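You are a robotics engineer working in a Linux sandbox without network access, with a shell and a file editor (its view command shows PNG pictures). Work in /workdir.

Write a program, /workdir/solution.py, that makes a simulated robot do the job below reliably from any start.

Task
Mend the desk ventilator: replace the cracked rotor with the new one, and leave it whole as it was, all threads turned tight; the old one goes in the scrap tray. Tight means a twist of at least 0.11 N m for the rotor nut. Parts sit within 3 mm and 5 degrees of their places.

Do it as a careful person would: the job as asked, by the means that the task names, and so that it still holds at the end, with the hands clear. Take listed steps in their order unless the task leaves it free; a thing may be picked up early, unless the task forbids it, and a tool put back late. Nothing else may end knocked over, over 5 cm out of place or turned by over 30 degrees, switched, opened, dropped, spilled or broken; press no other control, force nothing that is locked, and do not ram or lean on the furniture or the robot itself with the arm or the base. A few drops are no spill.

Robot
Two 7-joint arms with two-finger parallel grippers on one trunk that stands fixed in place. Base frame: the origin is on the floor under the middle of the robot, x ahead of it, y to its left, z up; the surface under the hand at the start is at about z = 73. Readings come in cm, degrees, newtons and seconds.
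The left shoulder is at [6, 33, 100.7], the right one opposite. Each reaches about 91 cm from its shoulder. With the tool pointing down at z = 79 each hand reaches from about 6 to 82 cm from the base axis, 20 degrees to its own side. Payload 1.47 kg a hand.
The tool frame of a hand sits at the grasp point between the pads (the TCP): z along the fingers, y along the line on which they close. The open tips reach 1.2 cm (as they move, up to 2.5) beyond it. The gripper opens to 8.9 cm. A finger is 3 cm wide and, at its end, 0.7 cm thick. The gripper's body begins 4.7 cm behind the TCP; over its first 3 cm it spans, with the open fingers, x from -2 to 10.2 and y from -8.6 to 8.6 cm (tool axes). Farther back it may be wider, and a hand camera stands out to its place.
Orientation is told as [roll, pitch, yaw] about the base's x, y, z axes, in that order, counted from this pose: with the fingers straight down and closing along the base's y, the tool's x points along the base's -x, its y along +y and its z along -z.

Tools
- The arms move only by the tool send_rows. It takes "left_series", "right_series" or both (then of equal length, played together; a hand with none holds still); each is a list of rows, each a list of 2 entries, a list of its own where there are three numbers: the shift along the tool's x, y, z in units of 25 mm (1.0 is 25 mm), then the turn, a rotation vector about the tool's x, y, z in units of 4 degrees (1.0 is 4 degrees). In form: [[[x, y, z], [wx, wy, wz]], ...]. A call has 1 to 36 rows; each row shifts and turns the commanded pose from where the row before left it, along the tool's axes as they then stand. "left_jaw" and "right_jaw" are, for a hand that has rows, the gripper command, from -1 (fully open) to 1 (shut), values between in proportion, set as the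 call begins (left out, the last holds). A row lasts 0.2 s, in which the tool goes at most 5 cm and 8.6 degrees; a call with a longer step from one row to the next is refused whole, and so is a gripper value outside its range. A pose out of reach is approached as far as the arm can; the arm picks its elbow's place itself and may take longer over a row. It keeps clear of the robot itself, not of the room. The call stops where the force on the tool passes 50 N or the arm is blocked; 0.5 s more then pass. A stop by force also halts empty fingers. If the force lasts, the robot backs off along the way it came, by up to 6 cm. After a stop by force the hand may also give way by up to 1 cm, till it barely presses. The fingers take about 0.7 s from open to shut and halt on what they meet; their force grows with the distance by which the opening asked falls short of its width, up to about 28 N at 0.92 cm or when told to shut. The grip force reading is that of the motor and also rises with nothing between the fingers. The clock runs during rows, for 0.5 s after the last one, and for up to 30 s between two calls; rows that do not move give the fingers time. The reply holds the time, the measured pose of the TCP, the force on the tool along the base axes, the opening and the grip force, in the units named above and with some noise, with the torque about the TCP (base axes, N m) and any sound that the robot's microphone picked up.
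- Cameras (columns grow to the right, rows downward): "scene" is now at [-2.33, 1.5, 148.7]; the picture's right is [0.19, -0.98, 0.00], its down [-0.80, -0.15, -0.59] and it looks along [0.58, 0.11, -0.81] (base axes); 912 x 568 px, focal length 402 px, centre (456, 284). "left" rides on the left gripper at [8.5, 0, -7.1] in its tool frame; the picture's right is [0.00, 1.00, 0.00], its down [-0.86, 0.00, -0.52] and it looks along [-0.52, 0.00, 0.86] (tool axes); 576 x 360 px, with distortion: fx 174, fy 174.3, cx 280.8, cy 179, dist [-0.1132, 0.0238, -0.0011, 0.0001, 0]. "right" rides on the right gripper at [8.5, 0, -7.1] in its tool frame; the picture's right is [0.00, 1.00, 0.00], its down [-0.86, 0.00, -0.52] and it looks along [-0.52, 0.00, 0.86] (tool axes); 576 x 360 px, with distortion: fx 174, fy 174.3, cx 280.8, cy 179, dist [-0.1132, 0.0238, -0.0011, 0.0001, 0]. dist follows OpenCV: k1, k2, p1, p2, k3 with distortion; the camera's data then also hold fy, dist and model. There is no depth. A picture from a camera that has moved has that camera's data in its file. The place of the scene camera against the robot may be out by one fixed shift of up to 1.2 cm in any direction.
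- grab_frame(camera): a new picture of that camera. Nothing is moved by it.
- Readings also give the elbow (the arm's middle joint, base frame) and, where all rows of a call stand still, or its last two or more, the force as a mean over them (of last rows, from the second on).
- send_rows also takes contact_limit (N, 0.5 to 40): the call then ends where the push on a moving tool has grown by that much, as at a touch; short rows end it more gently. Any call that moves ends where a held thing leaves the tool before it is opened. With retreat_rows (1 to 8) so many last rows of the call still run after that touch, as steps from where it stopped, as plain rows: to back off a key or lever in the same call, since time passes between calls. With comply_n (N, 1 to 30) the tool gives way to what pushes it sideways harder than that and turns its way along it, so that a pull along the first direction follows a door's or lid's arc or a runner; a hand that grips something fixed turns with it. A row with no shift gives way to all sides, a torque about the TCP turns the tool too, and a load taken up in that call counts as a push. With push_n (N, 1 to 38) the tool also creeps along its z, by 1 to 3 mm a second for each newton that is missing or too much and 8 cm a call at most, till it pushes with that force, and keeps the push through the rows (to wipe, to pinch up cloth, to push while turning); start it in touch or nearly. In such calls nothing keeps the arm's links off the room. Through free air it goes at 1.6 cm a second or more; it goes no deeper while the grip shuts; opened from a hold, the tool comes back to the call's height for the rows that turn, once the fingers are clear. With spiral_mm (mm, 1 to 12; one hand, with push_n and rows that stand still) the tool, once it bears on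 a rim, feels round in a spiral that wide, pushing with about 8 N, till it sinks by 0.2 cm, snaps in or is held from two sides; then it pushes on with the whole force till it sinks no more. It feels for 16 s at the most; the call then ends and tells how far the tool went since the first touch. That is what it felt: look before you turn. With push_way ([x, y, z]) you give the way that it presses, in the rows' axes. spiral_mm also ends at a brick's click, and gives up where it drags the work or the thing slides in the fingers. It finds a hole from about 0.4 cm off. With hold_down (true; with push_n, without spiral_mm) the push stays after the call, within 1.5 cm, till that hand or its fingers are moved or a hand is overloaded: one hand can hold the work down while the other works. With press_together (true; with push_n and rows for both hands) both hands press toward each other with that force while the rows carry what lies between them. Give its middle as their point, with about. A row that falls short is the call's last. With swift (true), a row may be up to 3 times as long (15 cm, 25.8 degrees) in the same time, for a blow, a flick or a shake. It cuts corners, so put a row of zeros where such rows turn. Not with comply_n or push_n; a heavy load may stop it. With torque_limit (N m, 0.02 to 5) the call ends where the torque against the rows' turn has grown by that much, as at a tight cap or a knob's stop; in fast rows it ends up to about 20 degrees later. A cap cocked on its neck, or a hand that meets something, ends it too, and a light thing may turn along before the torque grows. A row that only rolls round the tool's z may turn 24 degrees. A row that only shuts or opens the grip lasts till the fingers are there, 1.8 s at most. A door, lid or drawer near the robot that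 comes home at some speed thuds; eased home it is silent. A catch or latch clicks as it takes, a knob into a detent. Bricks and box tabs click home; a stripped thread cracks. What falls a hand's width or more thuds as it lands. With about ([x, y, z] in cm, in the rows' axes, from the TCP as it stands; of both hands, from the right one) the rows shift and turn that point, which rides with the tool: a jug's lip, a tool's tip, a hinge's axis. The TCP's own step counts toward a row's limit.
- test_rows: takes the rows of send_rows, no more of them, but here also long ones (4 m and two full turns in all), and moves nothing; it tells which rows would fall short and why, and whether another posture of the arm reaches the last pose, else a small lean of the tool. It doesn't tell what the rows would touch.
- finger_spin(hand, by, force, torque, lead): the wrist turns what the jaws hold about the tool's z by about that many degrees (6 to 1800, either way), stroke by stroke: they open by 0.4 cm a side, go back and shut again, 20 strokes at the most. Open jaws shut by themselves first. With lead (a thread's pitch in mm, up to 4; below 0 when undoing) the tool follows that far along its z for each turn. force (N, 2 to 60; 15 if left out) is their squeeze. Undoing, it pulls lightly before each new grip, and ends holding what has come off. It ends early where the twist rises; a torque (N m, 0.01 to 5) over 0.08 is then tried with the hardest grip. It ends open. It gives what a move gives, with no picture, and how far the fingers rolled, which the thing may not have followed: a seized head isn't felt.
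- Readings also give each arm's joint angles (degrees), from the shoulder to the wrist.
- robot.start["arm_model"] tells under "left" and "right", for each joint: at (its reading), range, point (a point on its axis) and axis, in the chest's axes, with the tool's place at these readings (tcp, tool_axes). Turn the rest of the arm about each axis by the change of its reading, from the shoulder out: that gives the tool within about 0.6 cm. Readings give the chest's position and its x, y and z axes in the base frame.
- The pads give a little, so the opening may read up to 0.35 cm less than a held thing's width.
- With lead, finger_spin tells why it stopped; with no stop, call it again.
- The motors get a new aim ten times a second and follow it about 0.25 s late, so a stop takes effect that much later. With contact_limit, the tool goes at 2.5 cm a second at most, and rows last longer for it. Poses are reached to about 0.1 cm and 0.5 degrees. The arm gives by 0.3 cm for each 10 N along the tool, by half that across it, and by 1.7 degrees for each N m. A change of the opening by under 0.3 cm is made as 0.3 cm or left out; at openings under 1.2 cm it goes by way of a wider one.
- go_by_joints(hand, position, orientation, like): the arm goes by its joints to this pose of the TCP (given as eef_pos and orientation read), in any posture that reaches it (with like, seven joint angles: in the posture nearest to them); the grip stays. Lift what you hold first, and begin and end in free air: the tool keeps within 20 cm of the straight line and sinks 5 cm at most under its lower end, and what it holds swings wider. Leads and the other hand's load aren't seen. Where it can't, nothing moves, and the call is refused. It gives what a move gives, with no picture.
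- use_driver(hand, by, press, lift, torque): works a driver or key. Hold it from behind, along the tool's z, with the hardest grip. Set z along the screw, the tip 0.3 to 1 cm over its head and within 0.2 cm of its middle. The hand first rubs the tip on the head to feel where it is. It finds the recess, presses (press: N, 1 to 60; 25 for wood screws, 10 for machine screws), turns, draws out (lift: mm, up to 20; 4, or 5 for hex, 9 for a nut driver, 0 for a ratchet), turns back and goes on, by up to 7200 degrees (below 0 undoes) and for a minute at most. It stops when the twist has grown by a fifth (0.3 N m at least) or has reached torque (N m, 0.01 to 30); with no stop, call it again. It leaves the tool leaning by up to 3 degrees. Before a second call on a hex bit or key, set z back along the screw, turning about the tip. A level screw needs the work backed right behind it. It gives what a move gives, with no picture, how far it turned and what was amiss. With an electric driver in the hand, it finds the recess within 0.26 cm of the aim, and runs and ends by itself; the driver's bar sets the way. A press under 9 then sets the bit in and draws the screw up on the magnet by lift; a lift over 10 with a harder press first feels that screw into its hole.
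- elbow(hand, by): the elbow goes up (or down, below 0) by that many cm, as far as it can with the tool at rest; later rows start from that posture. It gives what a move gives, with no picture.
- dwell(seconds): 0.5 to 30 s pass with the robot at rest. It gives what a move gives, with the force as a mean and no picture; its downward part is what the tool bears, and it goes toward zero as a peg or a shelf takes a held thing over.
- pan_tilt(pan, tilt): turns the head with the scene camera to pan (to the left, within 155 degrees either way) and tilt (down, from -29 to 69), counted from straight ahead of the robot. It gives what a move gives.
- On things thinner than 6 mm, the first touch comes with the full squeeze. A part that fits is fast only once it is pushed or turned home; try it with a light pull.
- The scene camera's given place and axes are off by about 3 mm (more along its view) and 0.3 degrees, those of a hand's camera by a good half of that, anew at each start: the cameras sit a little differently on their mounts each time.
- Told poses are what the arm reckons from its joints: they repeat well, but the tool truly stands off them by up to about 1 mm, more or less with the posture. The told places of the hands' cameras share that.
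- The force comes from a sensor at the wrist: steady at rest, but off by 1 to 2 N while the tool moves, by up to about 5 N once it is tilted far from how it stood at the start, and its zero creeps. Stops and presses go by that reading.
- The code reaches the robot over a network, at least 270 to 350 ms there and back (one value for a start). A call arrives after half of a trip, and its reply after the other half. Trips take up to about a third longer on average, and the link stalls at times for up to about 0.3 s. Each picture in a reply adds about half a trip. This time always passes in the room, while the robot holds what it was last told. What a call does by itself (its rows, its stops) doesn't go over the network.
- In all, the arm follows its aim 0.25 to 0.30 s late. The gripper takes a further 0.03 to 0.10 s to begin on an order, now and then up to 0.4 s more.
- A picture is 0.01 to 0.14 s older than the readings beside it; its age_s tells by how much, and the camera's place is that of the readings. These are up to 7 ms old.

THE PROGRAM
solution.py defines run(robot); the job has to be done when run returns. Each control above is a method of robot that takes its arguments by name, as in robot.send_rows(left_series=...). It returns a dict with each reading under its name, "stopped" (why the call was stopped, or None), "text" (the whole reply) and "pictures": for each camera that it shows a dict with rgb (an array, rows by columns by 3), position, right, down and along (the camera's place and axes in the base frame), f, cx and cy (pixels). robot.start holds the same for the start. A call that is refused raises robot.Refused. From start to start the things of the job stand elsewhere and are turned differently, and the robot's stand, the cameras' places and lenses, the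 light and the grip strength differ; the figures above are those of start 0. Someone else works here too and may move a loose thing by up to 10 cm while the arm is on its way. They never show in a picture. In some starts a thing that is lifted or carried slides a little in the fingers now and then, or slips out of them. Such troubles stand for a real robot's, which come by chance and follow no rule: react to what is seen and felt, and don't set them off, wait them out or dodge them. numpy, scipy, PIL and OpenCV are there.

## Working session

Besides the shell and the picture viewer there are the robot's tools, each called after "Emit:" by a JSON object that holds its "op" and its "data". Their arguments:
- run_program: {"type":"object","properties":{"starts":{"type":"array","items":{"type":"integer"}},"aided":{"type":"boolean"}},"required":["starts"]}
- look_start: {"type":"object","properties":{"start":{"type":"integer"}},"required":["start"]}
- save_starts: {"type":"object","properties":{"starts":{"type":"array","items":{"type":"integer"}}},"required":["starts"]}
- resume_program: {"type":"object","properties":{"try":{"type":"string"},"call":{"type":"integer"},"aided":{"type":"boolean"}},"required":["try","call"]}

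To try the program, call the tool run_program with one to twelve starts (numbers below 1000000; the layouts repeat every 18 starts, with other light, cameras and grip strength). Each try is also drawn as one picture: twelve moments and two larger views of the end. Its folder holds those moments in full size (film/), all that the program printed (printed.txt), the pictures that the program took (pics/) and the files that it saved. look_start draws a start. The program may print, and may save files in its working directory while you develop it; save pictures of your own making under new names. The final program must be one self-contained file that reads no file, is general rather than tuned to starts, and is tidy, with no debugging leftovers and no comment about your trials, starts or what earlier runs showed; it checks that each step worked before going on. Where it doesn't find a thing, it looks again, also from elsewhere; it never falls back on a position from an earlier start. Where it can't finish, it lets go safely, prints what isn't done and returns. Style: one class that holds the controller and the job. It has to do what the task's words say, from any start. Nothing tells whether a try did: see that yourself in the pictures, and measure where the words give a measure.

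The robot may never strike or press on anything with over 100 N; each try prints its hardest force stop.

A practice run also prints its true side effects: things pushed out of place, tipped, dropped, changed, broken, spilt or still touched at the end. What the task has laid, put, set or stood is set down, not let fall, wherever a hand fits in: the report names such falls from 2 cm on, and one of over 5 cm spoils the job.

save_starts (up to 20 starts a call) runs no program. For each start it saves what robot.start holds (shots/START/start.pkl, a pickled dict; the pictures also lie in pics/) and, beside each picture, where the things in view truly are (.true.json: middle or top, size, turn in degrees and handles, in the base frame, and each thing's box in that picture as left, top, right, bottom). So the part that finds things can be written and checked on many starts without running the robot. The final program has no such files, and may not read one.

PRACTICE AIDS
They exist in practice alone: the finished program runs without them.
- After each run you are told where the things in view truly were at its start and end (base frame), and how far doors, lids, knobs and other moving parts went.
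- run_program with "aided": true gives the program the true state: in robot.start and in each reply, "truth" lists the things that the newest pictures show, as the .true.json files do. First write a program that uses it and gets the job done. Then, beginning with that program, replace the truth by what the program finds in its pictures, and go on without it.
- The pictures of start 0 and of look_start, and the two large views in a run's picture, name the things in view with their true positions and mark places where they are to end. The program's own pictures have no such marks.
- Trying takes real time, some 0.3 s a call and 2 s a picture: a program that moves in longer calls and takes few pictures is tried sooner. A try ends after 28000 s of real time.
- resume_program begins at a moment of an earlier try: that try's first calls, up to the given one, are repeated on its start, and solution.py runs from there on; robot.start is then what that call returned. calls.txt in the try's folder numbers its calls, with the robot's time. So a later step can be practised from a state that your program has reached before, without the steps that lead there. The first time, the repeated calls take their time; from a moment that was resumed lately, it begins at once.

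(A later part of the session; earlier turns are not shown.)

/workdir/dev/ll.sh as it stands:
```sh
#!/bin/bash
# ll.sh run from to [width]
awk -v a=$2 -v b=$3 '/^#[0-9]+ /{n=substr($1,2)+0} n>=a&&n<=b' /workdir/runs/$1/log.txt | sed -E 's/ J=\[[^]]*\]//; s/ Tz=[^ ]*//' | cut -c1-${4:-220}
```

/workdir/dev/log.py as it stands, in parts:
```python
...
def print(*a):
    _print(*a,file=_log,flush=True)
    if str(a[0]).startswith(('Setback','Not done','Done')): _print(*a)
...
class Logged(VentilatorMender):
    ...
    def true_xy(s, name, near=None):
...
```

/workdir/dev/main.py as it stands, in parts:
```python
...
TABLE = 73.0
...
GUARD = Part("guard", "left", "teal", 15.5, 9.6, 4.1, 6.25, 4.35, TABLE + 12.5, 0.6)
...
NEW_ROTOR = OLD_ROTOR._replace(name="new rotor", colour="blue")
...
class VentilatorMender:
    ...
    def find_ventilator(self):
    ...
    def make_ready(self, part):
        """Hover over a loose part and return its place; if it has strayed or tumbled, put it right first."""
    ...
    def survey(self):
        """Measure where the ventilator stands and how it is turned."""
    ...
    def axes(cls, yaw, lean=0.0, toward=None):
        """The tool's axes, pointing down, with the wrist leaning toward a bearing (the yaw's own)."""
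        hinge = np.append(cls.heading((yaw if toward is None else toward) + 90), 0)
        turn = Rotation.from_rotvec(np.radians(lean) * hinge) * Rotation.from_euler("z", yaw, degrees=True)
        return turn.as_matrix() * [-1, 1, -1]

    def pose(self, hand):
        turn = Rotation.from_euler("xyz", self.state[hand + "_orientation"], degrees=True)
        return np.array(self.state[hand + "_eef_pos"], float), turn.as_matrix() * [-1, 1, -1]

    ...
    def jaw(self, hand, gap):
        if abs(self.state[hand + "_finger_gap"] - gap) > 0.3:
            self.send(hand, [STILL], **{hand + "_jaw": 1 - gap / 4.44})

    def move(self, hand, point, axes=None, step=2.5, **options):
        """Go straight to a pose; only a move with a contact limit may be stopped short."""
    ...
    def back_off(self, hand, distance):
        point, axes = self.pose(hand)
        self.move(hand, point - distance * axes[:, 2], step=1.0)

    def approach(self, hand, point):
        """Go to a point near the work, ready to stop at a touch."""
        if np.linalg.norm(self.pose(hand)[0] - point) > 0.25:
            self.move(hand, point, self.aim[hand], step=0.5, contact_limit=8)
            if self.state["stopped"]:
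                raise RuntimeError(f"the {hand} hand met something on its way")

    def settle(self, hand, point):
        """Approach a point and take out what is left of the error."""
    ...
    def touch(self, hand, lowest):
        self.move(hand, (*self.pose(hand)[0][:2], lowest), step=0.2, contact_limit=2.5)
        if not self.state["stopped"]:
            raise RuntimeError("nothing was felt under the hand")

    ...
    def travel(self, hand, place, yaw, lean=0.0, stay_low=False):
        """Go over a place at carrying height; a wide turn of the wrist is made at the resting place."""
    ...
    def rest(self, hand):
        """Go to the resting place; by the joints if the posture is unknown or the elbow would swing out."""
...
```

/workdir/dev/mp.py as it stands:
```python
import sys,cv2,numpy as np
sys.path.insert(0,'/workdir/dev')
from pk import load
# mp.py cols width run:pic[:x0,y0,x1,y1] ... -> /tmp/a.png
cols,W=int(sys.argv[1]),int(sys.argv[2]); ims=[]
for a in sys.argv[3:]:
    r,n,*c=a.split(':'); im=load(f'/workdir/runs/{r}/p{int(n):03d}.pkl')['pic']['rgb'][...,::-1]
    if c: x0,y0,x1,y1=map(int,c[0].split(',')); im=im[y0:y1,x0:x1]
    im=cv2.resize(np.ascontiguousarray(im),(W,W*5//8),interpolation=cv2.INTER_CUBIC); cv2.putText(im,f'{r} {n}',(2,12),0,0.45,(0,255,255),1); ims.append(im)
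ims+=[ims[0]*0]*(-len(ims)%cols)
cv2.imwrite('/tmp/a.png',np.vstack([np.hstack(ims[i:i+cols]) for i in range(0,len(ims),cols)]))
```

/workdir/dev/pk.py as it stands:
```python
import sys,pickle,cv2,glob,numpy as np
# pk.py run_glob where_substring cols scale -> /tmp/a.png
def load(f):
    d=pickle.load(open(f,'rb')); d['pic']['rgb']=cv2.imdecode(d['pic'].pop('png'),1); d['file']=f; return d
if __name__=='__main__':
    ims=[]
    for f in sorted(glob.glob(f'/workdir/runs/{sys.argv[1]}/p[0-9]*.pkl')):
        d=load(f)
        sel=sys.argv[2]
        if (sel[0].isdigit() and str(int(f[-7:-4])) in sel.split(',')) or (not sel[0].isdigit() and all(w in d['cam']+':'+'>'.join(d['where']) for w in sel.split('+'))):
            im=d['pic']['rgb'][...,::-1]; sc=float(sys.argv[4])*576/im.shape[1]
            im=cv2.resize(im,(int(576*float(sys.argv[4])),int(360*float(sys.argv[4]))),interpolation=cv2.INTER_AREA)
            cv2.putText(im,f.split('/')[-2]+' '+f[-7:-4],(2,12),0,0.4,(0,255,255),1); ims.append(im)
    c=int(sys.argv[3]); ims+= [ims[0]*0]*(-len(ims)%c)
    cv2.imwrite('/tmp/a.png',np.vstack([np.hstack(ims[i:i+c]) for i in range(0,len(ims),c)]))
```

```bash
cd /workdir && cat > /tmp/sl.py <<'EOF'
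import glob,re,numpy as np
for f in sorted(glob.glob('runs/0[2-4]*/log.txt')):
    prev=None; carries=0; outs=0; slides=[]
    for l in open(f):
        m=re.search(r'^#(\d+) \S+ (\S+) .*gap=(\S+) .*inhand (\[.*?\]) tilt (\S+)',l)
        if m:
            v=np.array(eval(m[4])); 
            if prev is None: carries+=1
            if 'held thing left' in l: outs+=1; prev=None; continue
            if prev is not None and np.linalg.norm(v-prev[0])>0.25 and np.linalg.norm(v-prev[0])<3 and float(m[3])>0.5 and 'touch' not in m[2] and 'spiral' not in l and 'press' not in l: slides.append((m[1],m[2][:18]+'..'+m[2][-14:],(v-prev[0]).round(2).tolist(),prev[1],m[5]))
            prev=(v,m[5])
        elif re.match(r'#\d+ \d',l): prev=None
    if carries: 
        print(f.split('/')[1],carries,outs)
        for s in slides[:6]: print('     ',s)
EOF
python3 /tmp/sl.py | cut -c1-140
```

```text
026_start1 14 0
026_start10 14 0
026_start11 14 0
026_start12 14 0
026_start13 14 0
026_start2 14 0
026_start3 12 1
026_start4 14 0
026_start5 14 0
026_start6 14 0
026_start8 9 0
026_start9 14 0
027_start1 8 0
028_start1 2 0
029_start1 9 0
030_start1 3 0
031_start1 9 0
032_start14 27 2
      ('279', 'take_clip_off>put_..mbled>set_down', [-0.01, 0.01, -0.36], '180', '180')
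032_start15 15 0
032_start3 15 1
      ('111', 'take_guard_off>put..>park>set_down', [-0.01, 0.05, 0.39], '0', '0')
      ('182', 'fit_new_rotor>inse..>insert>travel', [0.0, -0.02, 0.36], '0', '0')
034_start18 3 0
035_start24 2 0
036_start18 2 1
      ('23', 'take_guard_off>put..ace>rest>swing', [-0.33, 0.0, 0.02], '65', '7')
      ('25', 'take_guard_off>put..at>park>travel', [-0.02, -0.11, 0.66], '7', '7')
037_start0 2 0
037_start1 9 0
037_start10 4 0
037_start12 11 0
037_start13 10 0
      ('193', 'scrap_old_rotor>tr..d_rotor>travel', [-0.09, 0.06, 0.45], '0', '1')
037_start2 26 0
      ('157', 'take_guard_off>put..>park>set_down', [0.01, 0.04, 0.28], '0', '0')
      ('331', 'fit_guard>insert>t..>insert>travel', [0.01, -0.01, 0.49], '0', '0')
037_start4 2 0
037_start5 15 0
037_start6 13 0
037_start7 5 1
037_start8 25 1
      ('178', 'unscrew_nut>put_as..vel>rest>swing', [-0.09, 0.32, -0.03], '1', '1')
      ('273', 'fit_new_rotor>inse..>insert>travel', [-0.26, -0.16, 0.05], '0', '0')
      ('297', 'fit_nut>insert>tra..>insert>travel', [-0.24, -0.09, -0.01], '0', '0')
      ('391', 'fit_clip>pick_up>m..k>travel>swing', [-0.26, 0.06, 0.06], '180', '179')
037_start9 25 0
038_start13 1 0
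039_start13 1 0
040_start4 7 0
041_start7 5 0
      ('48', 'let_go>park>travel..go>park>travel', [0.05, 0.14, 0.28], '169', '167')
042_start9 3 0
      ('36', 'fit_new_rotor>pick..eady>turn_over', [0.25, 0.08, -0.06], '179', '90')
043_start7 3 0
      ('43', 'take_guard_off>put..er>park>travel', [-0.05, -0.03, 0.71], '1', '1')
044_start0 7 0
045_start6 8 0
046_start12 10 0
047_start0 25 1
      ('495', 'take_guard_off>put..de>park>travel', [-0.04, 0.08, 0.25], '0', '0')
047_start1 56 0
047_start10 27 0
047_start11 25 0
      ('448', 'fit_guard>insert>t..>insert>travel', [-0.05, -0.12, 0.24], '0', '0')
047_start13 2 1
047_start14 11 0
      ('188', 'take_guard_off>put..de>park>travel', [-0.01, -0.01, 0.58], '1', '0')
047_start15 21 6
047_start2 24 0
047_start3 13 3
047_start4 9 0
047_start5 9 0
047_start8 30 4
      ('135', 'take_guard_off>put..ace>rest>swing', [-0.04, -0.19, 0.31], '60', '1')
      ('154', 'take_guard_off>put..ree_place>rest', [0.12, 0.21, 0.59], '0', '0')
      ('177', 'unscrew_nut>put_as..vel>rest>swing', [-0.1, 0.26, -0.04], '0', '1')
      ('240', 'scrap_old_rotor>ma..ch>park>travel', [0.25, 0.07, 0.07], '180', '179')
      ('560', 'fit_guard>insert>s..ettle>approach', [0.06, 0.18, -1.59], '0', '0')
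```

```bash
cd /workdir && dev/ll.sh 047_start0 236 266 250 | sed -E 's/find_loose>find_loose/fl/; s/put_aside>pick_up>make_ready/mr/'; echo; dev/ll.sh 047_start8 255 268 250| sed -E 's/find_loose>find_loose/fl/'
```

```text
#236 546.3 take_clip_off>rest>rise>release>ease>press r {'push_n': 1} p=[58.14,-2.9,92.67] o=[-26.9,0.0,136.0] F=[0.3,-0.5,1.2] gap=0.0 E=-29 
#237 547.7 take_clip_off>rest>rise>release>jaw r  p=[58.06,-2.95,92.74] o=[-26.8,-0.3,136.0] F=[-1.5,-1.1,1.6] gap=1.63 E=-29 
#238 549.4 take_clip_off>rest>rise>release>back_off r  p=[57.11,-3.91,95.12] o=[-26.6,-0.3,136.0] F=[-0.7,-0.2,-2.4] gap=1.61 E=-30 
#239 553.9 take_clip_off>rest r  p=[44.02,-42.09,103.97] o=[0.1,-0.1,89.9] F=[-0.2,-0.2,-0.2] gap=1.61 E=-33 
#240 PIC 46 scene take_clip_off>mr>fl>look_around>scene
#241 557.4 take_clip_off>mr>fl>look_around>rest l  p=[44.04,22.05,103.96] o=[-0.2,0.0,-90.0] F=[0.0,0.0,0.4] gap=6.05 E=34 
#242 559.0 take_clip_off>mr>fl>look_around>scene l  p=[44.06,22.02,103.95] o=[-0.2,0.1,-90.0] F=[0.0,0.0,0.4] gap=6.05 E=34 
#243 PIC 47 scene take_clip_off>mr>fl>look_around>scene
#244 561.7 take_clip_off>mr>fl>look_around>scene l  p=[44.06,22.02,103.95] o=[-0.2,0.1,-90.0] F=[0.0,0.1,0.5] gap=6.05 E=34 
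#245 PIC 48 scene take_clip_off>mr>fl>look_around>scene
#246 564.0 take_clip_off>mr>fl>look_around>scene l  p=[44.06,22.02,103.95] o=[-0.2,0.1,-90.0] F=[0.0,0.0,0.4] gap=6.05 E=34 
#247 PIC 49 scene take_clip_off>mr>fl>look_around>scene
#248 567.7 take_clip_off>mr>fl>look_around>travel l  p=[65.04,14.06,97.16] o=[0.0,-0.3,-89.9] F=[-0.2,0.1,0.7] gap=6.05 E=27 
#249 PIC 50 left take_clip_off>mr>fl>look_around
#250 571.4 take_clip_off>mr>fl>examine>travel>rest l  p=[44.04,22.05,103.95] o=[0.3,0.1,-89.9] F=[0.1,0.0,0.6] gap=6.05 E=34 
#251 574.9 take_clip_off>mr>fl>examine>travel>swing l  p=[44.02,21.99,103.93] o=[0.0,0.2,149.7] F=[-0.2,0.0,0.3] gap=6.05 E=34 
#252 578.8 take_clip_off>mr>fl>examine>travel l  p=[77.68,8.96,97.01] o=[-0.1,34.8,150.4] F=[0.0,-0.2,0.5] gap=6.05 E=27 
#253 PIC 51 left take_clip_off>mr>fl>examine
      FIND left clip left 150 35 [82.29  6.35] 73.0 [0 0 1] true ([82.0, 6.2, 74.3], 110)
#254 580.5 take_clip_off>mr>fetch>travel l  p=[76.48,9.7,96.92] o=[-0.2,34.9,149.9] F=[0.0,0.0,0.2] gap=6.05 E=28 
#255 586.4 take_clip_off>mr>fetch>approach l  p=[76.66,9.64,84.55] o=[0.3,35.2,150.2] F=[-0.1,0.0,0.2] gap=6.05 E=27 
#256 587.7 take_clip_off>mr>fetch>grip>jaw l  p=[76.65,9.64,84.54] o=[0.3,35.2,149.7] F=[-0.1,0.1,0.3] gap=5.24 E=28 
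#257 591.7 take_clip_off>mr>fetch>grip>settle>approach l  p=[80.23,7.51,78.3] o=[-0.2,34.8,149.8] F=[-0.2,0.1,0.3] gap=5.24 E=25 
#258 593.8 take_clip_off>mr>fetch>grip l  p=[81.34,6.93,76.91] o=[0.1,35.2,149.8] F=[-0.4,0.1,0.0] gap=5.24 E=25 ['TOUCH']
#259 594.9 take_clip_off>mr>fetch>grip>back_off l  p=[81.23,6.98,77.23] o=[0.0,35.2,149.8] F=[-0.2,0.0,0.2] gap=5.24 E=25 
#260 596.4 take_clip_off>mr>fetch>grip>jaw l  p=[81.18,6.84,78.13] o=[0.1,35.9,149.6] F=[1.1,1.1,2.9] gap=0.32 E=25 ['stopped in row 1 (left hand): the force on the tool passed its limit at 76 N (the readings are from after 
Setback in 'take the left clip off': the left clip is not in the fingers
#261 597.8 let_go>withdraw>release>jaw l  p=[80.94,6.76,77.88] o=[0.1,35.3,149.5] F=[-0.1,0.0,0.2] gap=1.91 E=25 
#262 599.5 let_go>withdraw>release>back_off l  p=[79.48,7.63,80.3] o=[0.0,35.5,149.5] F=[-0.1,-0.1,0.0] gap=1.91 E=26 
#263 602.1 let_go>rest>rise>shift l  p=[79.42,7.71,95.03] o=[0.0,35.4,149.4] F=[-0.2,0.2,0.1] gap=1.91 E=27 
#264 606.3 let_go>rest l  p=[43.96,21.88,103.93] o=[0.1,0.2,150.2] F=[0.1,0.0,0.0] gap=1.91 E=34 
#265 609.8 take_clip_off>survey>measure>travel>swing l  p=[43.98,21.95,103.97] o=[0.1,0.0,-89.9] F=[0.1,0.2,0.3] gap=1.91 E=34 
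#266 613.1 take_clip_off>survey>measure>travel l  p=[58.95,-1.89,97.06] o=[0.0,0.1,-90.0] F=[0.0,0.3,0.6] gap=1.91 E=23 

#255 737.9 scrap_old_rotor>travel>rest l  p=[43.95,21.95,103.98] o=[0.1,-0.1,-120.1] F=[0.1,0.2,0.0] gap=5.98 E=33 
#256 741.2 scrap_old_rotor>travel>swing l  p=[44.0,21.95,103.99] o=[0.1,0.1,125.9] F=[-0.1,0.3,0.0] gap=5.98 E=34 
#257 744.2 scrap_old_rotor>travel l  p=[27.56,3.53,96.95] o=[0.0,-0.2,126.5] F=[0.2,0.3,-0.3] gap=5.98 E=34 
#258 745.5 scrap_old_rotor>grip>jaw l  p=[27.56,3.54,96.94] o=[0.1,-0.1,126.5] F=[0.5,0.4,0.0] gap=5.36 E=34 
#259 753.5 scrap_old_rotor>grip>settle>approach l  p=[27.59,3.63,79.76] o=[-0.1,-0.3,126.1] F=[0.1,0.1,0.0] gap=5.36 E=29 
#260 754.5 scrap_old_rotor>grip>settle l  p=[27.58,3.5,79.77] o=[-0.1,-0.2,126.1] F=[-0.1,0.4,-0.3] gap=5.36 E=29 
#261 755.6 scrap_old_rotor>grip>settle l  p=[27.47,3.52,79.65] o=[-0.1,-0.3,126.1] F=[0.1,0.5,0.0] gap=5.36 E=29 
#262 757.7 scrap_old_rotor>grip l  p=[27.6,3.49,77.68] o=[-0.1,-0.3,126.1] F=[0.3,0.2,1.1] gap=5.36 E=28 ['TOUCH']
#263 758.8 scrap_old_rotor>grip>back_off l  p=[27.57,3.49,77.91] o=[-0.2,-0.2,126.1] F=[-0.1,-0.1,-0.3] gap=5.36 E=28 
#264 760.1 scrap_old_rotor>grip>jaw l  p=[27.71,3.38,78.29] o=[-0.2,0.0,126.1] F=[0.0,-0.2,0.1] gap=0.0 E=28 ['stopped in row 1 (left hand): the force on the tool passed its limit at 71 N (the readings are from after the ']
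Setback in 'put the old rotor in the scrap tray': the old rotor is not in the fingers
#265 761.4 let_go>withdraw>release>jaw l  p=[27.72,3.36,78.31] o=[-0.2,0.0,126.1] F=[0.0,-0.1,0.0] gap=1.58 E=28 
#266 763.1 let_go>withdraw>release>back_off l  p=[27.66,3.3,81.31] o=[-0.2,0.1,126.0] F=[0.3,0.0,-0.1] gap=1.58 E=29 
#267 765.4 let_go>rest>rise>shift l  p=[27.65,3.38,95.05] o=[-0.3,0.0,126.0] F=[-0.1,0.0,-0.3] gap=1.58 E=34 
#268 768.5 let_go>rest l  p=[44.01,22.04,103.88] o=[-0.1,0.1,126.3] F=[0.2,0.4,0.2] gap=1.58 E=34 
```

```bash
cd /workdir && cat > /tmp/gt.py <<'EOF'
import glob,re
for f in sorted(glob.glob('runs/0[3-4]*/log.txt')):
    L=[l for l in open(f) if re.match(r'#\d+ \d',l)]
    for i,l in enumerate(L):
        if re.search(r'>grip [lr] ',l) and 'TOUCH' in l:
            g=lambda l:(re.search(r'p=(\[.*?\])',l)[1],re.search(r'gap=(\S+)',l)[1])
            print(f.split('/')[1],l.split()[0],l.split()[2][:14]+'..'+l.split()[2][-20:],g(L[i-1])[0].split(',')[2],g(l)[0].split(',')[2],'|',L[i+2].split()[2][-8:],g(L[i+2])[0].split(',')[2],g(L[i+2])[1],'FORCE' if 'limit at' in L[i+2] else '')
EOF
python3 /tmp/gt.py; grep -h "limit at" runs/0[3-4]*/log.txt | sed -E 's/ [oJ]=\[[^]]*\]//g' | cut -c1-230
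```

```text
037_start1 #222 fit_nut>pick_u..fit_nut>pick_up>grip 78.43] 77.92] | se>shift 80.91] 6.53 
037_start1 #241 fit_nut>pick_u..fit_nut>pick_up>grip 78.35] 77.93] | se>shift 80.87] 6.53 
037_start1 #259 fit_nut>pick_u..fit_nut>pick_up>grip 78.49] 77.95] | se>shift 80.96] 6.53 
037_start1 #278 fit_nut>pick_u..fit_nut>pick_up>grip 78.41] 77.95] | se>shift 80.94] 6.53 
037_start12 #290 fit_nut>pick_u..fit_nut>pick_up>grip 87.71] 87.72] | se>shift 90.75] 6.83 
037_start12 #329 fit_nut>pick_u..fit_nut>pick_up>grip 87.68] 87.71] | se>shift 90.63] 6.87 
037_start12 #366 fit_nut>pick_u..fit_nut>pick_up>grip 87.73] 87.73] | se>shift 90.65] 6.87 
037_start12 #405 fit_nut>pick_u..fit_nut>pick_up>grip 87.7] 87.72] | se>shift 90.65] 6.87 
037_start13 #282 fit_nut>pick_u..fit_nut>pick_up>grip 88.8] 88.31] | se>shift 91.31] 6.88 
037_start13 #320 fit_nut>pick_u..fit_nut>pick_up>grip 88.91] 88.32] | se>shift 91.33] 6.88 
037_start13 #358 fit_nut>pick_u..fit_nut>pick_up>grip 88.95] 88.33] | se>shift 91.38] 6.92 
037_start13 #397 fit_nut>pick_u..fit_nut>pick_up>grip 88.87] 88.34] | se>shift 91.36] 6.81 
037_start2 #621 fit_clip>take_..up>move_tumbled>grip 78.38] 77.9] | se>shift 80.91] 6.84 
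037_start9 #370 fit_new_rotor>..w_rotor>pick_up>grip 79.75] 77.7] | grip>jaw 78.02] 3.26 
041_start7 #34 take_guard_off..ready>turn_over>grip 108.02] 108.08] | grip>jaw 107.97] 2.43 
042_start9 #30 fit_new_rotor>..ready>turn_over>grip 79.81] 77.6] | grip>jaw 77.96] 3.4 
047_start0 #177 take_clip_off>..ake_ready>fetch>grip 78.0] 77.93] | back_off 80.14] 6.83 
047_start0 #217 take_clip_off>..ake_ready>fetch>grip 78.34] 77.62] | back_off 80.13] 6.83 
047_start0 #258 take_clip_off>..ake_ready>fetch>grip 78.3] 76.91] | grip>jaw 78.13] 0.32 FORCE
047_start0 #850 fit_clip>pick_..dy>move_tumbled>grip 78.49] 78.32] | back_off 81.28] 6.88 
047_start0 #877 fit_clip>pick_..dy>move_tumbled>grip 78.47] 78.35] | back_off 81.29] 6.92 
047_start0 #902 fit_clip>pick_..dy>move_tumbled>grip 78.54] 78.49] | back_off 81.37] 6.83 
047_start0 #929 fit_clip>pick_..dy>move_tumbled>grip 78.44] 78.36] | back_off 81.3] 6.88 
047_start0 #954 fit_clip>pick_..dy>move_tumbled>grip 78.49] 78.37] | back_off 81.3] 6.92 
047_start0 #981 fit_clip>pick_..dy>move_tumbled>grip 78.48] 78.31] | back_off 81.17] 6.88 
047_start0 #1005 fit_clip>pick_..dy>move_tumbled>grip 78.47] 78.39] | back_off 81.32] 6.92 
047_start1 #335 take_clip_off>..dy>move_tumbled>grip 78.5] 78.45] | back_off 81.36] 6.88 
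047_start1 #372 take_clip_off>..dy>move_tumbled>grip 78.48] 78.42] | back_off 81.37] 6.91 
047_start1 #409 take_clip_off>..dy>move_tumbled>grip 78.51] 78.51] | back_off 81.39] 6.84 
047_start1 #448 take_clip_off>..dy>move_tumbled>grip 78.5] 78.47] | back_off 81.37] 6.88 
047_start1 #485 take_clip_off>..dy>move_tumbled>grip 78.52] 78.34] | back_off 81.4] 6.88 
047_start1 #1624 fit_new_rotor>..ake_ready>fetch>grip 86.03] 85.3] | back_off 88.27] 6.96 
047_start1 #1665 fit_new_rotor>..ake_ready>fetch>grip 85.87] 85.26] | back_off 88.24] 7.0 
047_start13 #279 take_clip_off>..ake_ready>fetch>grip 78.69] 76.67] | grip>jaw 77.11] 2.33 
047_start14 #304 fit_new_rotor>..ake_ready>fetch>grip 87.07] 85.36] | grip>jaw 85.73] 2.72 
047_start2 #253 scrap_old_roto..scrap_old_rotor>grip 79.73] 78.28] | grip>jaw 78.49] 3.52 
047_start8 #262 scrap_old_roto..scrap_old_rotor>grip 79.65] 77.68] | grip>jaw 78.29] 0.0 FORCE
047_start8 #295 scrap_old_roto..scrap_old_rotor>grip 79.77] 77.72] | grip>jaw 78.21] 0.0 
047_start8 #328 scrap_old_roto..scrap_old_rotor>grip 79.67] 77.68] | grip>jaw 78.04] 3.38 
047_start8 #361 scrap_old_roto..scrap_old_rotor>grip 79.68] 77.66] | grip>jaw 78.02] 3.28 
#260 596.4 take_clip_off>put_aside>pick_up>make_ready>fetch>grip>jaw l  p=[81.18,6.84,78.13] F=[1.1,1.1,2.9] Tz=0.04 gap=0.32 E=25 ['stopped in row 1 (left hand): the force on the tool passed its limit at 76 N (the readings are fr
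#452 1350.4 fit_guard>insert l {'push_n': 5,'spiral_mm': 3} p=[58.58,-2.09,92.18] F=[1.5,1.2,-0.6] Tz=0.02 gap=4.07 E=22 inhand [-0.03,-0.08,3.98] tilt 1 ['the left tool went since the first touch: [-0.33,-0.17,0.12]','stopped in 
#264 760.1 scrap_old_rotor>grip>jaw l  p=[27.71,3.38,78.29] F=[0.0,-0.2,0.1] Tz=0.03 gap=0.0 E=28 ['stopped in row 1 (left hand): the force on the tool passed its limit at 71 N (the readings are from after the ']
```

```bash
cd /workdir && dev/ll.sh 047_start0 822 882 200 | grep -E "PIC|FIND|LIE|Setback|grip|CLIP" | sed -E 's/find_loose>find_loose/fl/; s/pick_up>make_ready/mr/' | head -40; echo; dev/ll.sh 047_start1 262 540 200 | grep -E "PIC.*examine|FIND|LIE|Setback|CLIP" | sed -E 's/find_loose>find_loose/fl/; s/put_aside>pick_up>make_ready/mr/' | head -50
```

```text
#825 PIC 142 right fit_clip>travel>move
      CLIP [46.5, -22.9, 74.0] 180
Setback-drop right clip call 825 from r=25.0 b=237 z=22.0 -> r=24.5 b=239 z=1.0 tilt 180
Setback in 'fit the right clip': the right clip is not in the fingers
#831 PIC 143 left fit_clip>survey>measure
#833 PIC 144 scene fit_clip>mr>fl>look_around>scene
#837 PIC 145 right fit_clip>mr>fl>examine
#840 PIC 146 right fit_clip>mr>fl>examine>sight>measure
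#842 PIC 147 right fit_clip>mr>fl>examine>sight>measure
      LIE right clip [ 46.56 -22.86] [ 0.  0. -1.] true ([46.5, -22.9, 74.0], 180, -89.0)
      FIND right clip right -180 0 [ 46.56 -22.86] 73.0 [ 0.  0. -1.] true ([46.5, -22.9, 74.0], 180)
#847 2252.2 fit_clip>mr>move_tumbled>grip>jaw r  p=[46.47,-22.88,97.05] o=[0.0,0.0,-60.0] F=[-0.7,-0.3,0.2] gap=5.24 E=-31 
#848 2260.8 fit_clip>mr>move_tumbled>grip>settle>approach r  p=[46.6,-22.81,78.5] o=[0.3,-0.1,-59.9] F=[-1.4,0.2,3.8] gap=5.29 E=-32 
#849 2262.0 fit_clip>mr>move_tumbled>grip>settle r  p=[46.59,-22.83,78.49] o=[0.3,-0.1,-59.8] F=[-1.6,0.9,4.1] gap=5.29 E=-32 
#850 2263.5 fit_clip>mr>move_tumbled>grip r  p=[46.86,-22.69,78.32] o=[1.4,-0.5,-59.6] F=[-1.4,0.3,2.8] gap=5.29 E=-32 ['TOUCH']
Setback in 'fit the right clip': the fingers met something beside the right clip
#857 PIC 148 left fit_clip>survey>measure
#859 PIC 149 scene fit_clip>mr>fl>look_around>scene
#863 PIC 150 right fit_clip>mr>fl>examine
#866 PIC 151 right fit_clip>mr>fl>examine>sight>measure
#868 PIC 152 right fit_clip>mr>fl>examine>sight>measure
      LIE right clip [ 46.58 -22.87] [ 0.  0. -1.] true ([46.5, -22.9, 74.0], 180, -89.0)
      FIND right clip right -180 0 [ 46.58 -22.87] 73.0 [ 0.  0. -1.] true ([46.5, -22.9, 74.0], 180)
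#873 2313.8 fit_clip>mr>move_tumbled>grip>jaw r  p=[46.56,-22.84,96.97] o=[0.0,0.1,-60.1] F=[-0.5,-0.1,-0.4] gap=5.29 E=-32 
#874 2322.3 fit_clip>mr>move_tumbled>grip>settle>approach r  p=[46.68,-22.77,78.5] o=[0.3,0.0,-60.0] F=[-1.1,0.5,3.7] gap=5.31 E=-32 
#875 2323.4 fit_clip>mr>move_tumbled>grip>settle r  p=[46.65,-22.81,78.48] o=[0.5,0.0,-59.8] F=[-1.3,1.7,4.9] gap=5.31 E=-32 
#876 2324.6 fit_clip>mr>move_tumbled>grip>settle r  p=[46.65,-22.84,78.47] o=[0.6,0.0,-59.8] F=[-1.2,1.3,4.6] gap=5.31 E=-32 
#877 2326.0 fit_clip>mr>move_tumbled>grip r  p=[46.87,-22.73,78.35] o=[1.5,-0.4,-59.7] F=[-1.6,0.0,1.5] gap=5.31 E=-32 ['TOUCH']
Setback in 'fit the right clip': the fingers met something beside the right clip

      CLIP [59.1, -12.8, 92.7] 0
      CLIP [38.0, -3.0, 74.0] 0
      CLIP [48.0, -28.7, 74.3] 110
Setback-drop right clip call 266 from r=28.5 b=235 z=22.0 -> r=28.8 b=248 z=1.3 tilt 110
Setback in 'take the right clip off': the right clip is not in the fingers
#292 PIC 47 right take_clip_off>mr>fl>examine
#295 PIC 48 right take_clip_off>mr>fl>examine>sight>measure
      LIE right clip [ 47.96 -28.67] [-0.82 -0.48 -0.31] true ([48.0, -28.7, 74.3], 110, -6.0)
      FIND right clip right -15 0 [ 47.96 -28.67] 73.0 [-0.8 -0.5 -0.3] true ([48.0, -28.7, 74.3], 110)
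Setback in 'take the right clip off': the right hand met something on its way
#326 PIC 52 right take_clip_off>mr>fl>examine
#329 PIC 53 right take_clip_off>mr>fl>examine>sight>measure
      LIE right clip [ 47.93 -28.66] [-0.82 -0.48 -0.31] true ([48.0, -28.7, 74.3], 110, -6.0)
      FIND right clip right -15 0 [ 47.93 -28.66] 73.0 [-0.8 -0.5 -0.3] true ([48.0, -28.7, 74.3], 110)
Setback in 'take the right clip off': the fingers met something beside the right clip
#363 PIC 57 right take_clip_off>mr>fl>examine
#366 PIC 58 right take_clip_off>mr>fl>examine>sight>measure
      LIE right clip [ 47.94 -28.67] [-0.82 -0.48 -0.31] true ([48.0, -28.7, 74.3], 110, -6.0)
      FIND right clip right -15 0 [ 47.94 -28.67] 73.0 [-0.8 -0.5 -0.3] true ([48.0, -28.7, 74.3], 110)
Setback in 'take the right clip off': the fingers met something beside the right clip
#400 PIC 62 right take_clip_off>mr>fl>examine
#403 PIC 63 right take_clip_off>mr>fl>examine>sight>measure
      LIE right clip [ 47.96 -28.66] [-0.82 -0.48 -0.31] true ([48.0, -28.7, 74.3], 110, -6.0)
      FIND right clip right -15 0 [ 47.96 -28.66] 73.0 [-0.8 -0.5 -0.3] true ([48.0, -28.7, 74.3], 110)
Setback in 'take the right clip off': the fingers met something beside the right clip
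#437 PIC 67 right take_clip_off>mr>fl>examine
#440 PIC 68 right take_clip_off>mr>fl>examine>sight>measure
#442 PIC 69 right take_clip_off>mr>fl>examine>sight>measure
      LIE right clip [ 47.96 -28.68] [-0.82 -0.48 -0.31] true ([48.0, -28.7, 74.3], 110, -6.0)
      FIND right clip right -15 0 [ 47.96 -28.68] 73.0 [-0.8 -0.5 -0.3] true ([48.0, -28.7, 74.3], 110)
Setback in 'take the right clip off': the fingers met something beside the right clip
#476 PIC 73 right take_clip_off>mr>fl>examine
#479 PIC 74 right take_clip_off>mr>fl>examine>sight>measure
      LIE right clip [ 47.92 -28.68] [-0.82 -0.48 -0.31] true ([48.0, -28.7, 74.3], 110, -6.0)
      FIND right clip right -15 0 [ 47.92 -28.68] 73.0 [-0.8 -0.5 -0.3] true ([48.0, -28.7, 74.3], 110)
Setback in 'take the right clip off': the fingers met something beside the right clip
#513 PIC 78 right take_clip_off>mr>fl>examine
#516 PIC 79 right take_clip_off>mr>fl>examine>sight>measure
      LIE right clip [ 47.92 -28.68] [-0.82 -0.48 -0.31] true ([48.0, -28.7, 74.3], 110, -6.0)
      FIND right clip right -15 0 [ 47.92 -28.68] 73.0 [-0.8 -0.5 -0.3] true ([48.0, -28.7, 74.3], 110)
      CLIP [44.1, -42.4, 102.5] 110
#536 PIC 81 right take_clip_off>mr>move_tumbled>examine
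      CLIP [39.2, -20.6, 74.3] 110
#539 PIC 82 right take_clip_off>mr>move_tumbled>examine>sight>measure
      CLIP [38.0, -3.0, 74.0] 0
      LIE right clip [ 39.23 -20.79] [ 0.94 -0.17 -0.31] true ([39.2, -20.6, 74.3], 110, 142.0)
```

```bash
cd /workdir && grep -h "PIC" runs/047_start1/log.txt | awk '$3>=44&&$3<=48' | cut -c1-60; python3 dev/mp.py 2 640 047_start0:144 047_start0:145 047_start1:46 047_start1:47
```

```text
#273 PIC 44 left take_clip_off>survey>measure
#283 PIC 45 right take_clip_off>sight>measure
#288 PIC 46 scene take_clip_off>put_aside>pick_up>make_ready
#292 PIC 47 right take_clip_off>put_aside>pick_up>make_ready
#295 PIC 48 right take_clip_off>put_aside>pick_up>make_ready
```

View /tmp/a.png

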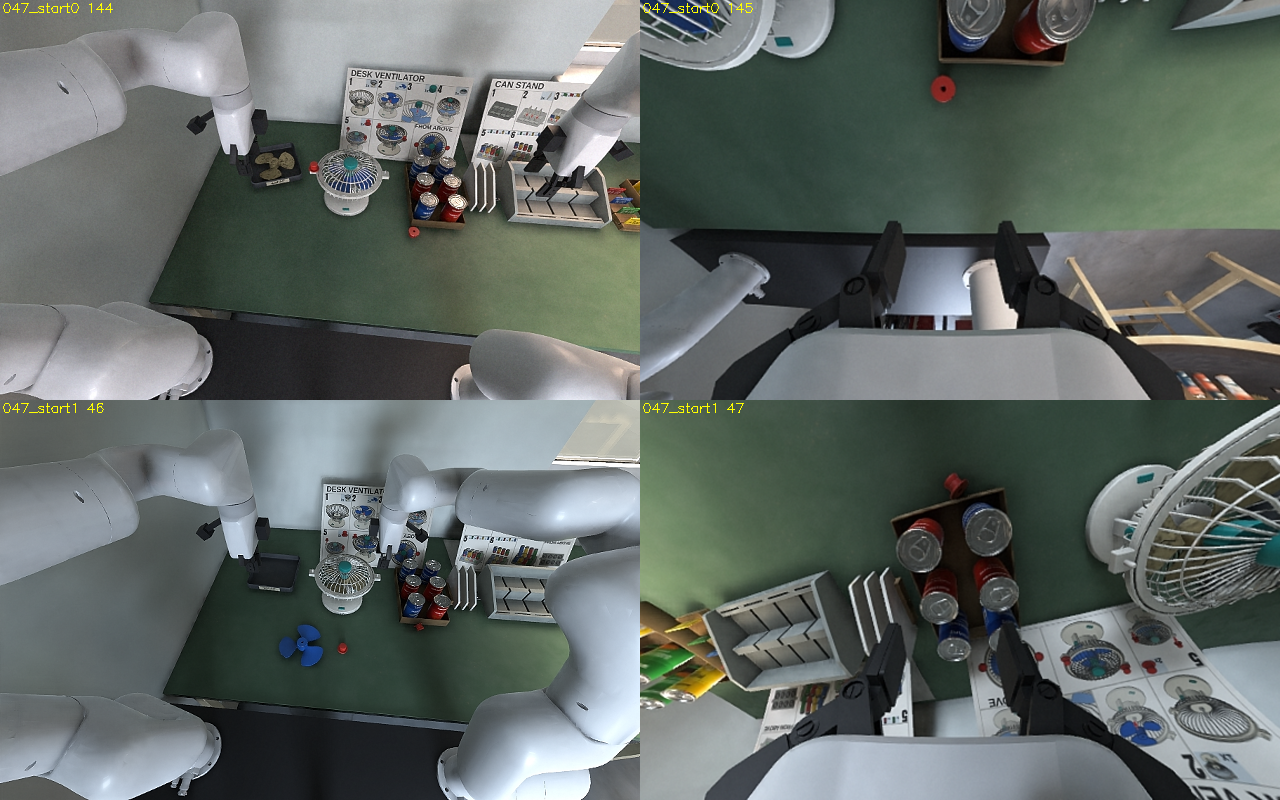

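```bash
cd /workdir && dev/ll.sh 047_start13 50 330 200 | grep -E "PIC|FIND|LIE|Setback|CLIP" | sed -E 's/find_loose>find_loose/fl/; s/take_clip_off>put_aside>pick_up>make_ready/mr/' | head -60; python3 dev/mp.py 2 640 047_start13:9 047_start13:12 047_start13:16 047_start13:18
```

```text
#53 PIC 10 left take_clip_off>take>rise>shift>move
      CLIP [60.4, 21.4, 74.3] 110
Setback-drop left clip call 53 from r=10.8 b=90 z=18.8 -> r=18.5 b=86 z=1.3 tilt 110
Setback in 'take the left clip off': the left clip is not in the fingers
#64 PIC 11 left take_clip_off>survey>measure
#73 PIC 12 left take_clip_off>sight>measure
#78 PIC 13 scene mr>fl>look_around>scene
#81 PIC 14 scene mr>fl>look_around>scene
#83 PIC 15 scene mr>fl>look_around>scene
#85 PIC 16 scene mr>fl>look_around>scene
#87 PIC 17 left mr>fl>look_around
#89 PIC 18 left mr>fl>examine
#92 PIC 19 right mr>fl>look_around
#95 PIC 20 left mr>fl>look_around
#98 PIC 21 right mr>fl>look_around
#102 PIC 22 left mr>fl>triangulate
#104 PIC 23 left mr>fl>triangulate
Setback in 'take the left clip off': the left clip is nowhere to be seen
#110 PIC 24 left take_clip_off>survey>measure
#119 PIC 25 left take_clip_off>sight>measure
#124 PIC 26 scene mr>fl>look_around>scene
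#127 PIC 27 scene mr>fl>look_around>scene
#129 PIC 28 scene mr>fl>look_around>scene
#131 PIC 29 scene mr>fl>look_around>scene
#133 PIC 30 left mr>fl>look_around
#135 PIC 31 left mr>fl>examine
#138 PIC 32 right mr>fl>look_around
#141 PIC 33 left mr>fl>look_around
#144 PIC 34 right mr>fl>look_around
#148 PIC 35 left mr>fl>triangulate
#150 PIC 36 left mr>fl>triangulate
Setback in 'take the left clip off': the left clip is nowhere to be seen
#156 PIC 37 left take_clip_off>survey>measure
#165 PIC 38 left take_clip_off>sight>measure
#170 PIC 39 scene mr>fl>look_around>scene
#173 PIC 40 scene mr>fl>look_around>scene
#175 PIC 41 scene mr>fl>look_around>scene
#177 PIC 42 scene mr>fl>look_around>scene
#179 PIC 43 left mr>fl>look_around
#181 PIC 44 left mr>fl>examine
#184 PIC 45 right mr>fl>look_around
#187 PIC 46 left mr>fl>look_around
#190 PIC 47 right mr>fl>look_around
#194 PIC 48 left mr>fl>triangulate
#196 PIC 49 left mr>fl>triangulate
Setback in 'take the left clip off': the left clip is nowhere to be seen
#202 PIC 50 left take_clip_off>survey>measure
#211 PIC 51 left take_clip_off>sight>measure
#216 PIC 52 scene mr>fl>look_around>scene
#219 PIC 53 scene mr>fl>look_around>scene
#221 PIC 54 scene mr>fl>look_around>scene
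#223 PIC 55 scene mr>fl>look_around>scene
#225 PIC 56 left mr>fl>look_around
#227 PIC 57 left mr>fl>examine
#230 PIC 58 right mr>fl>look_around
#233 PIC 59 left mr>fl>look_around
#236 PIC 60 right mr>fl>look_around
#240 PIC 61 left mr>fl>triangulate
#242 PIC 62 left mr>fl>triangulate
Setback in 'take the left clip off': the left clip is nowhere to be seen
```

View /tmp/a.png

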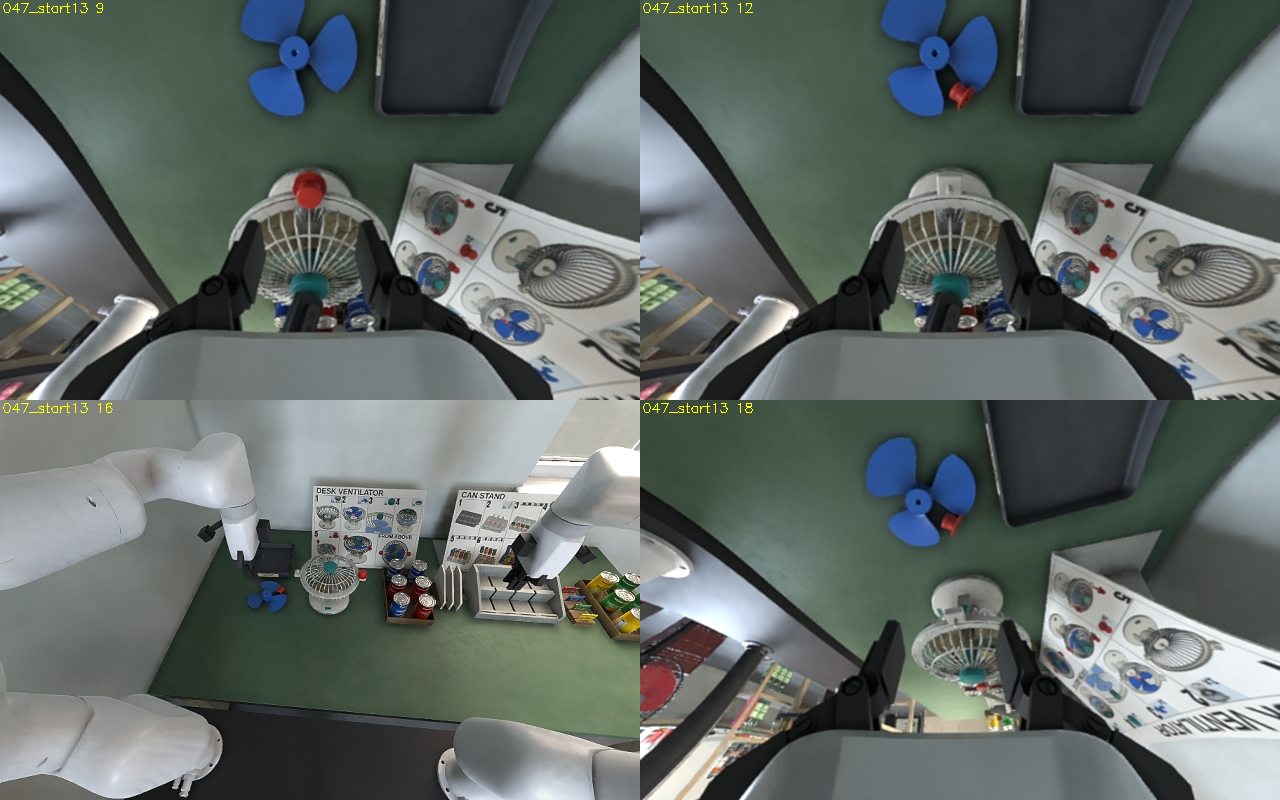

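```bash
cd /workdir && dev/ll.sh 047_start1 676 1560 200 | grep -E "LIE|Setback|tip>set_down>touch" | sed -E 's/ [0-9.]+ .*tip>set_down>touch r/ TIP/; s/F=.*gap/gap/; s/ +/ /g; s/E=[-0-9]+//; s/\[.TOUCH.\]//' | cut -c1-130 | head -48
```

```text
Setback-drop nut call 678 from r=28.2 b=122 z=31.0 -> r=23.8 b=120 z=1.0 tilt 180
Setback in 'unscrew the nut': the nut is not in the fingers
 LIE nut [47.19 18.65] [ 0. 0. -1.] true ([47.3, 18.7, 74.0], 180, 135.0)
 LIE nut [40.43 23.57] [ 0. 0. -1.] true ([40.5, 23.6, 74.0], 180, -49.0)
 LIE nut [40.54 23.64] [ 0. 0. -1.] true ([40.1, 23.8, 74.3], 166, 40.0)
 LIE nut [28.78 -0.77] [ 0. 0. -1.] true ([28.9, -0.8, 74.0], 180, -176.0)
Setback in 'unscrew the nut': the nut cannot be stood up
 LIE nut [2.869e+01 1.000e-02] [ 0. 0. -1.] true ([28.9, -0.3, 74.3], 166, 170.0)
 LIE nut [40.21 23.51] [ 0. 0. -1.] true ([40.3, 23.6, 74.0], 180, -85.0)
 LIE nut [28.73 -0.71] [ 0. 0. -1.] true ([28.8, -0.7, 74.0], 180, 62.0)
 LIE nut [28.8 -0.29] [ 0. 0. -1.] true ([28.9, -0.3, 74.0], 180, 42.0)
Setback in 'unscrew the nut': the nut cannot be stood up
 LIE nut [40.49 23.6 ] [ 0. 0. -1.] true ([40.3, 23.8, 74.4], 165, -80.0)
 LIE nut [28.44 -0.66] [ 0. 0. -1.] true ([28.5, -0.6, 74.0], 180, -105.0)
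 LIE nut [ 39.87 -43.5 ] [ 0. 0. -1.] true ([40.0, -43.4, 74.0], 180, -128.0)
#1264 TIP p=[40.11,-41.88,76.18] o=[-0.5,49.8,82.5] gap=3.0  inhand [0.12,-0.02,2.43] tilt 105 ['TO
 LIE nut [ 39.71 -43.12] [-0.17 -0.98 0. ] true ([39.9, -43.1, 74.5], 90, 173.0)
#1285 TIP p=[40.03,-41.72,75.77] o=[0.0,49.8,80.0] gap=2.95  inhand [-0.14,-0.01,1.95] tilt 15 ['TOU
 LIE nut [ 39.67 -43.11] [0. 0. 1.] true ([39.8, -43.0, 74.0], 0, 122.0)
 LIE nut [ 39.72 -43.15] [0. 0. 1.] true ([39.8, -43.0, 74.0], 0, 122.0)
 LIE nut [40.17 23.46] [0. 0. 1.] true ([40.2, 23.5, 74.0], 0, 166.0)
Setback-test unscrew the nut OK 
Setback-drop new rotor call 1417 from r=0.0 b=179 z=16.7 -> r=0.1 b=299 z=10.6 tilt 0
Setback in 'fit the new rotor': the new rotor is not in the fingers
Setback in 'fit the new rotor': the new rotor is nowhere to be seen
Setback in 'fit the new rotor': the new rotor is nowhere to be seen
Setback in 'fit the new rotor': the new rotor is nowhere to be seen
Setback in 'fit the new rotor': the new rotor is not in the fingers
```

```bash
cd /workdir && dev/ll.sh 047_start1 700 860 260 | grep -E "FIND|grip>jaw|touch" | grep -v "gap=5" | sed -E 's/ [0-9.]+ unscrew_nut>put_aside>pick_up>make_ready/ /; s/F=.*gap/gap/; s/ +/ /g; s/E=[-0-9]+//; s/\[.TOUCH.\]//' | cut -c1-150 | head -24
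```

```text
#702 >move_tumbled>park>set_down>touch l p=[29.0,-0.53,75.93] o=[0.1,-0.1,-89.8] gap=3.0  inhand [-0.07,-0.0,1.93] tilt 180 
 FIND nut right -210 15 [28.98 -0.62] 73.0 [0 0 1] true ([29.0, -0.5, 74.0], 180)
#721 >fetch>grip>jaw r p=[28.66,-0.42,76.18] o=[0.3,15.2,149.9] gap=3.0  
#729 >fetch>park>set_down>touch r p=[29.04,-0.51,76.55] o=[0.0,0.0,134.9] gap=3.0  inhand [-0.25,-0.05,2.15] tilt 165 
 FIND nut left 150 15 [28.65 -0.37] 73.0 [0 0 1] true ([28.6, -0.3, 74.0], 180)
#745 >fetch>grip>jaw l p=[28.29,-0.15,76.17] o=[0.5,15.0,150.1] gap=2.95  
#753 >fetch>park>set_down>touch l p=[40.04,23.89,76.52] o=[0.1,0.0,-45.2] gap=2.95  inhand [-0.18,0.05,2.22] tilt 166 
 FIND nut left 315 0 [40.43 23.57] 73.0 [ 0. 0. -1.] true ([40.5, 23.6, 74.0], 180)
#771 >move_tumbled>grip>jaw l p=[40.47,23.55,75.88] o=[0.3,-0.1,-45.0] gap=3.0  
#779 >move_tumbled>park>set_down>touch l p=[29.05,-0.39,75.88] o=[0.0,-0.1,-89.9] gap=3.0  inhand [-0.01,0.05,1.88] tilt 180 
 FIND nut right -195 15 [29.05 -0.46] 73.0 [0 0 1] true ([29.1, -0.4, 74.0], 180)
#796 >fetch>grip>jaw r p=[28.68,-0.33,76.21] o=[-0.1,15.0,164.9] gap=2.92  
#804 >fetch>park>set_down>touch r p=[29.08,-0.57,76.55] o=[0.3,-0.1,135.0] gap=2.92  inhand [-0.24,-0.0,2.25] tilt 166 
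 FIND nut left 150 15 [28.53 -0.05] 73.0 [0 0 1] true ([28.5, 0.0, 74.0], 180)
#819 >fetch>grip>jaw l p=[28.17,0.22,76.22] o=[-0.3,14.9,150.0] gap=2.95  
#827 >fetch>park>set_down>touch l p=[40.01,23.95,76.57] o=[0.0,0.0,-45.0] gap=2.95  inhand [-0.17,-0.04,2.27] tilt 166 
 FIND nut left 315 0 [40.54 23.64] 73.0 [ 0. 0. -1.] true ([40.1, 23.8, 74.3], 166)
#847 >move_tumbled>grip>jaw l p=[40.54,23.61,75.86] o=[0.1,0.1,-45.2] gap=2.95  
#855 >move_tumbled>park>set_down>touch l p=[29.08,-0.49,75.87] o=[0.2,-0.2,-90.2] gap=2.95  inhand [-0.0,0.01,1.87] tilt 180 
```

```bash
cd /workdir && (cat dev/main.py dev/log.py; cat <<'EOF'
class Probe(Logged):
    def run(s):
        s.find_ventilator(); s.survey()
        for gap in (6.1,4.7):
            s.jaw('left',gap); s.settle('left',(*s.centre,GUARD.seat+GUARD.grip+1.5))
            s.touch('left',GUARD.seat+GUARD.grip-2); print('Setback-probe guard',gap,round(s.pose('left')[0][2]-GUARD.seat,2),s.state['left_force'])
            s.back_off('left',1.5)
        place=s.make_ready(NEW_ROTOR); y0=s.yaw['left']
        print('Setback-probe',s.true_xy('new rotor')[1])
        for d in range(-30,31,10):
            s.aim['left']=s.axes(y0+d)
            for gap in (5.35,4.0):
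                s.jaw('left',gap); s.move('left',(*place,TABLE+5.7),s.aim['left']); s.settle('left',(*place,TABLE+5.4))
                s.touch('left',TABLE+2); print('Setback-probe rotor',y0+d,gap,round(s.pose('left')[0][2]-TABLE,2),s.state['left_force'])
                s.back_off('left',1.5)
        s.travel('left',(35,0),y0)
        for gap in (6.1,5.35,4.7,4.0,3.3,2.2,0):
            s.jaw('left',gap); s.approach('left',(35,0,TABLE+3.5)); s.touch('left',TABLE); print('Setback-probe table',gap,round(s.pose('left')[0][2]-TABLE,2),s.state['left_force']); s.back_off('left',1.0)
        s.rest('left')
Main=Probe
EOF
) > solution.py
```

```text
(no output)
```

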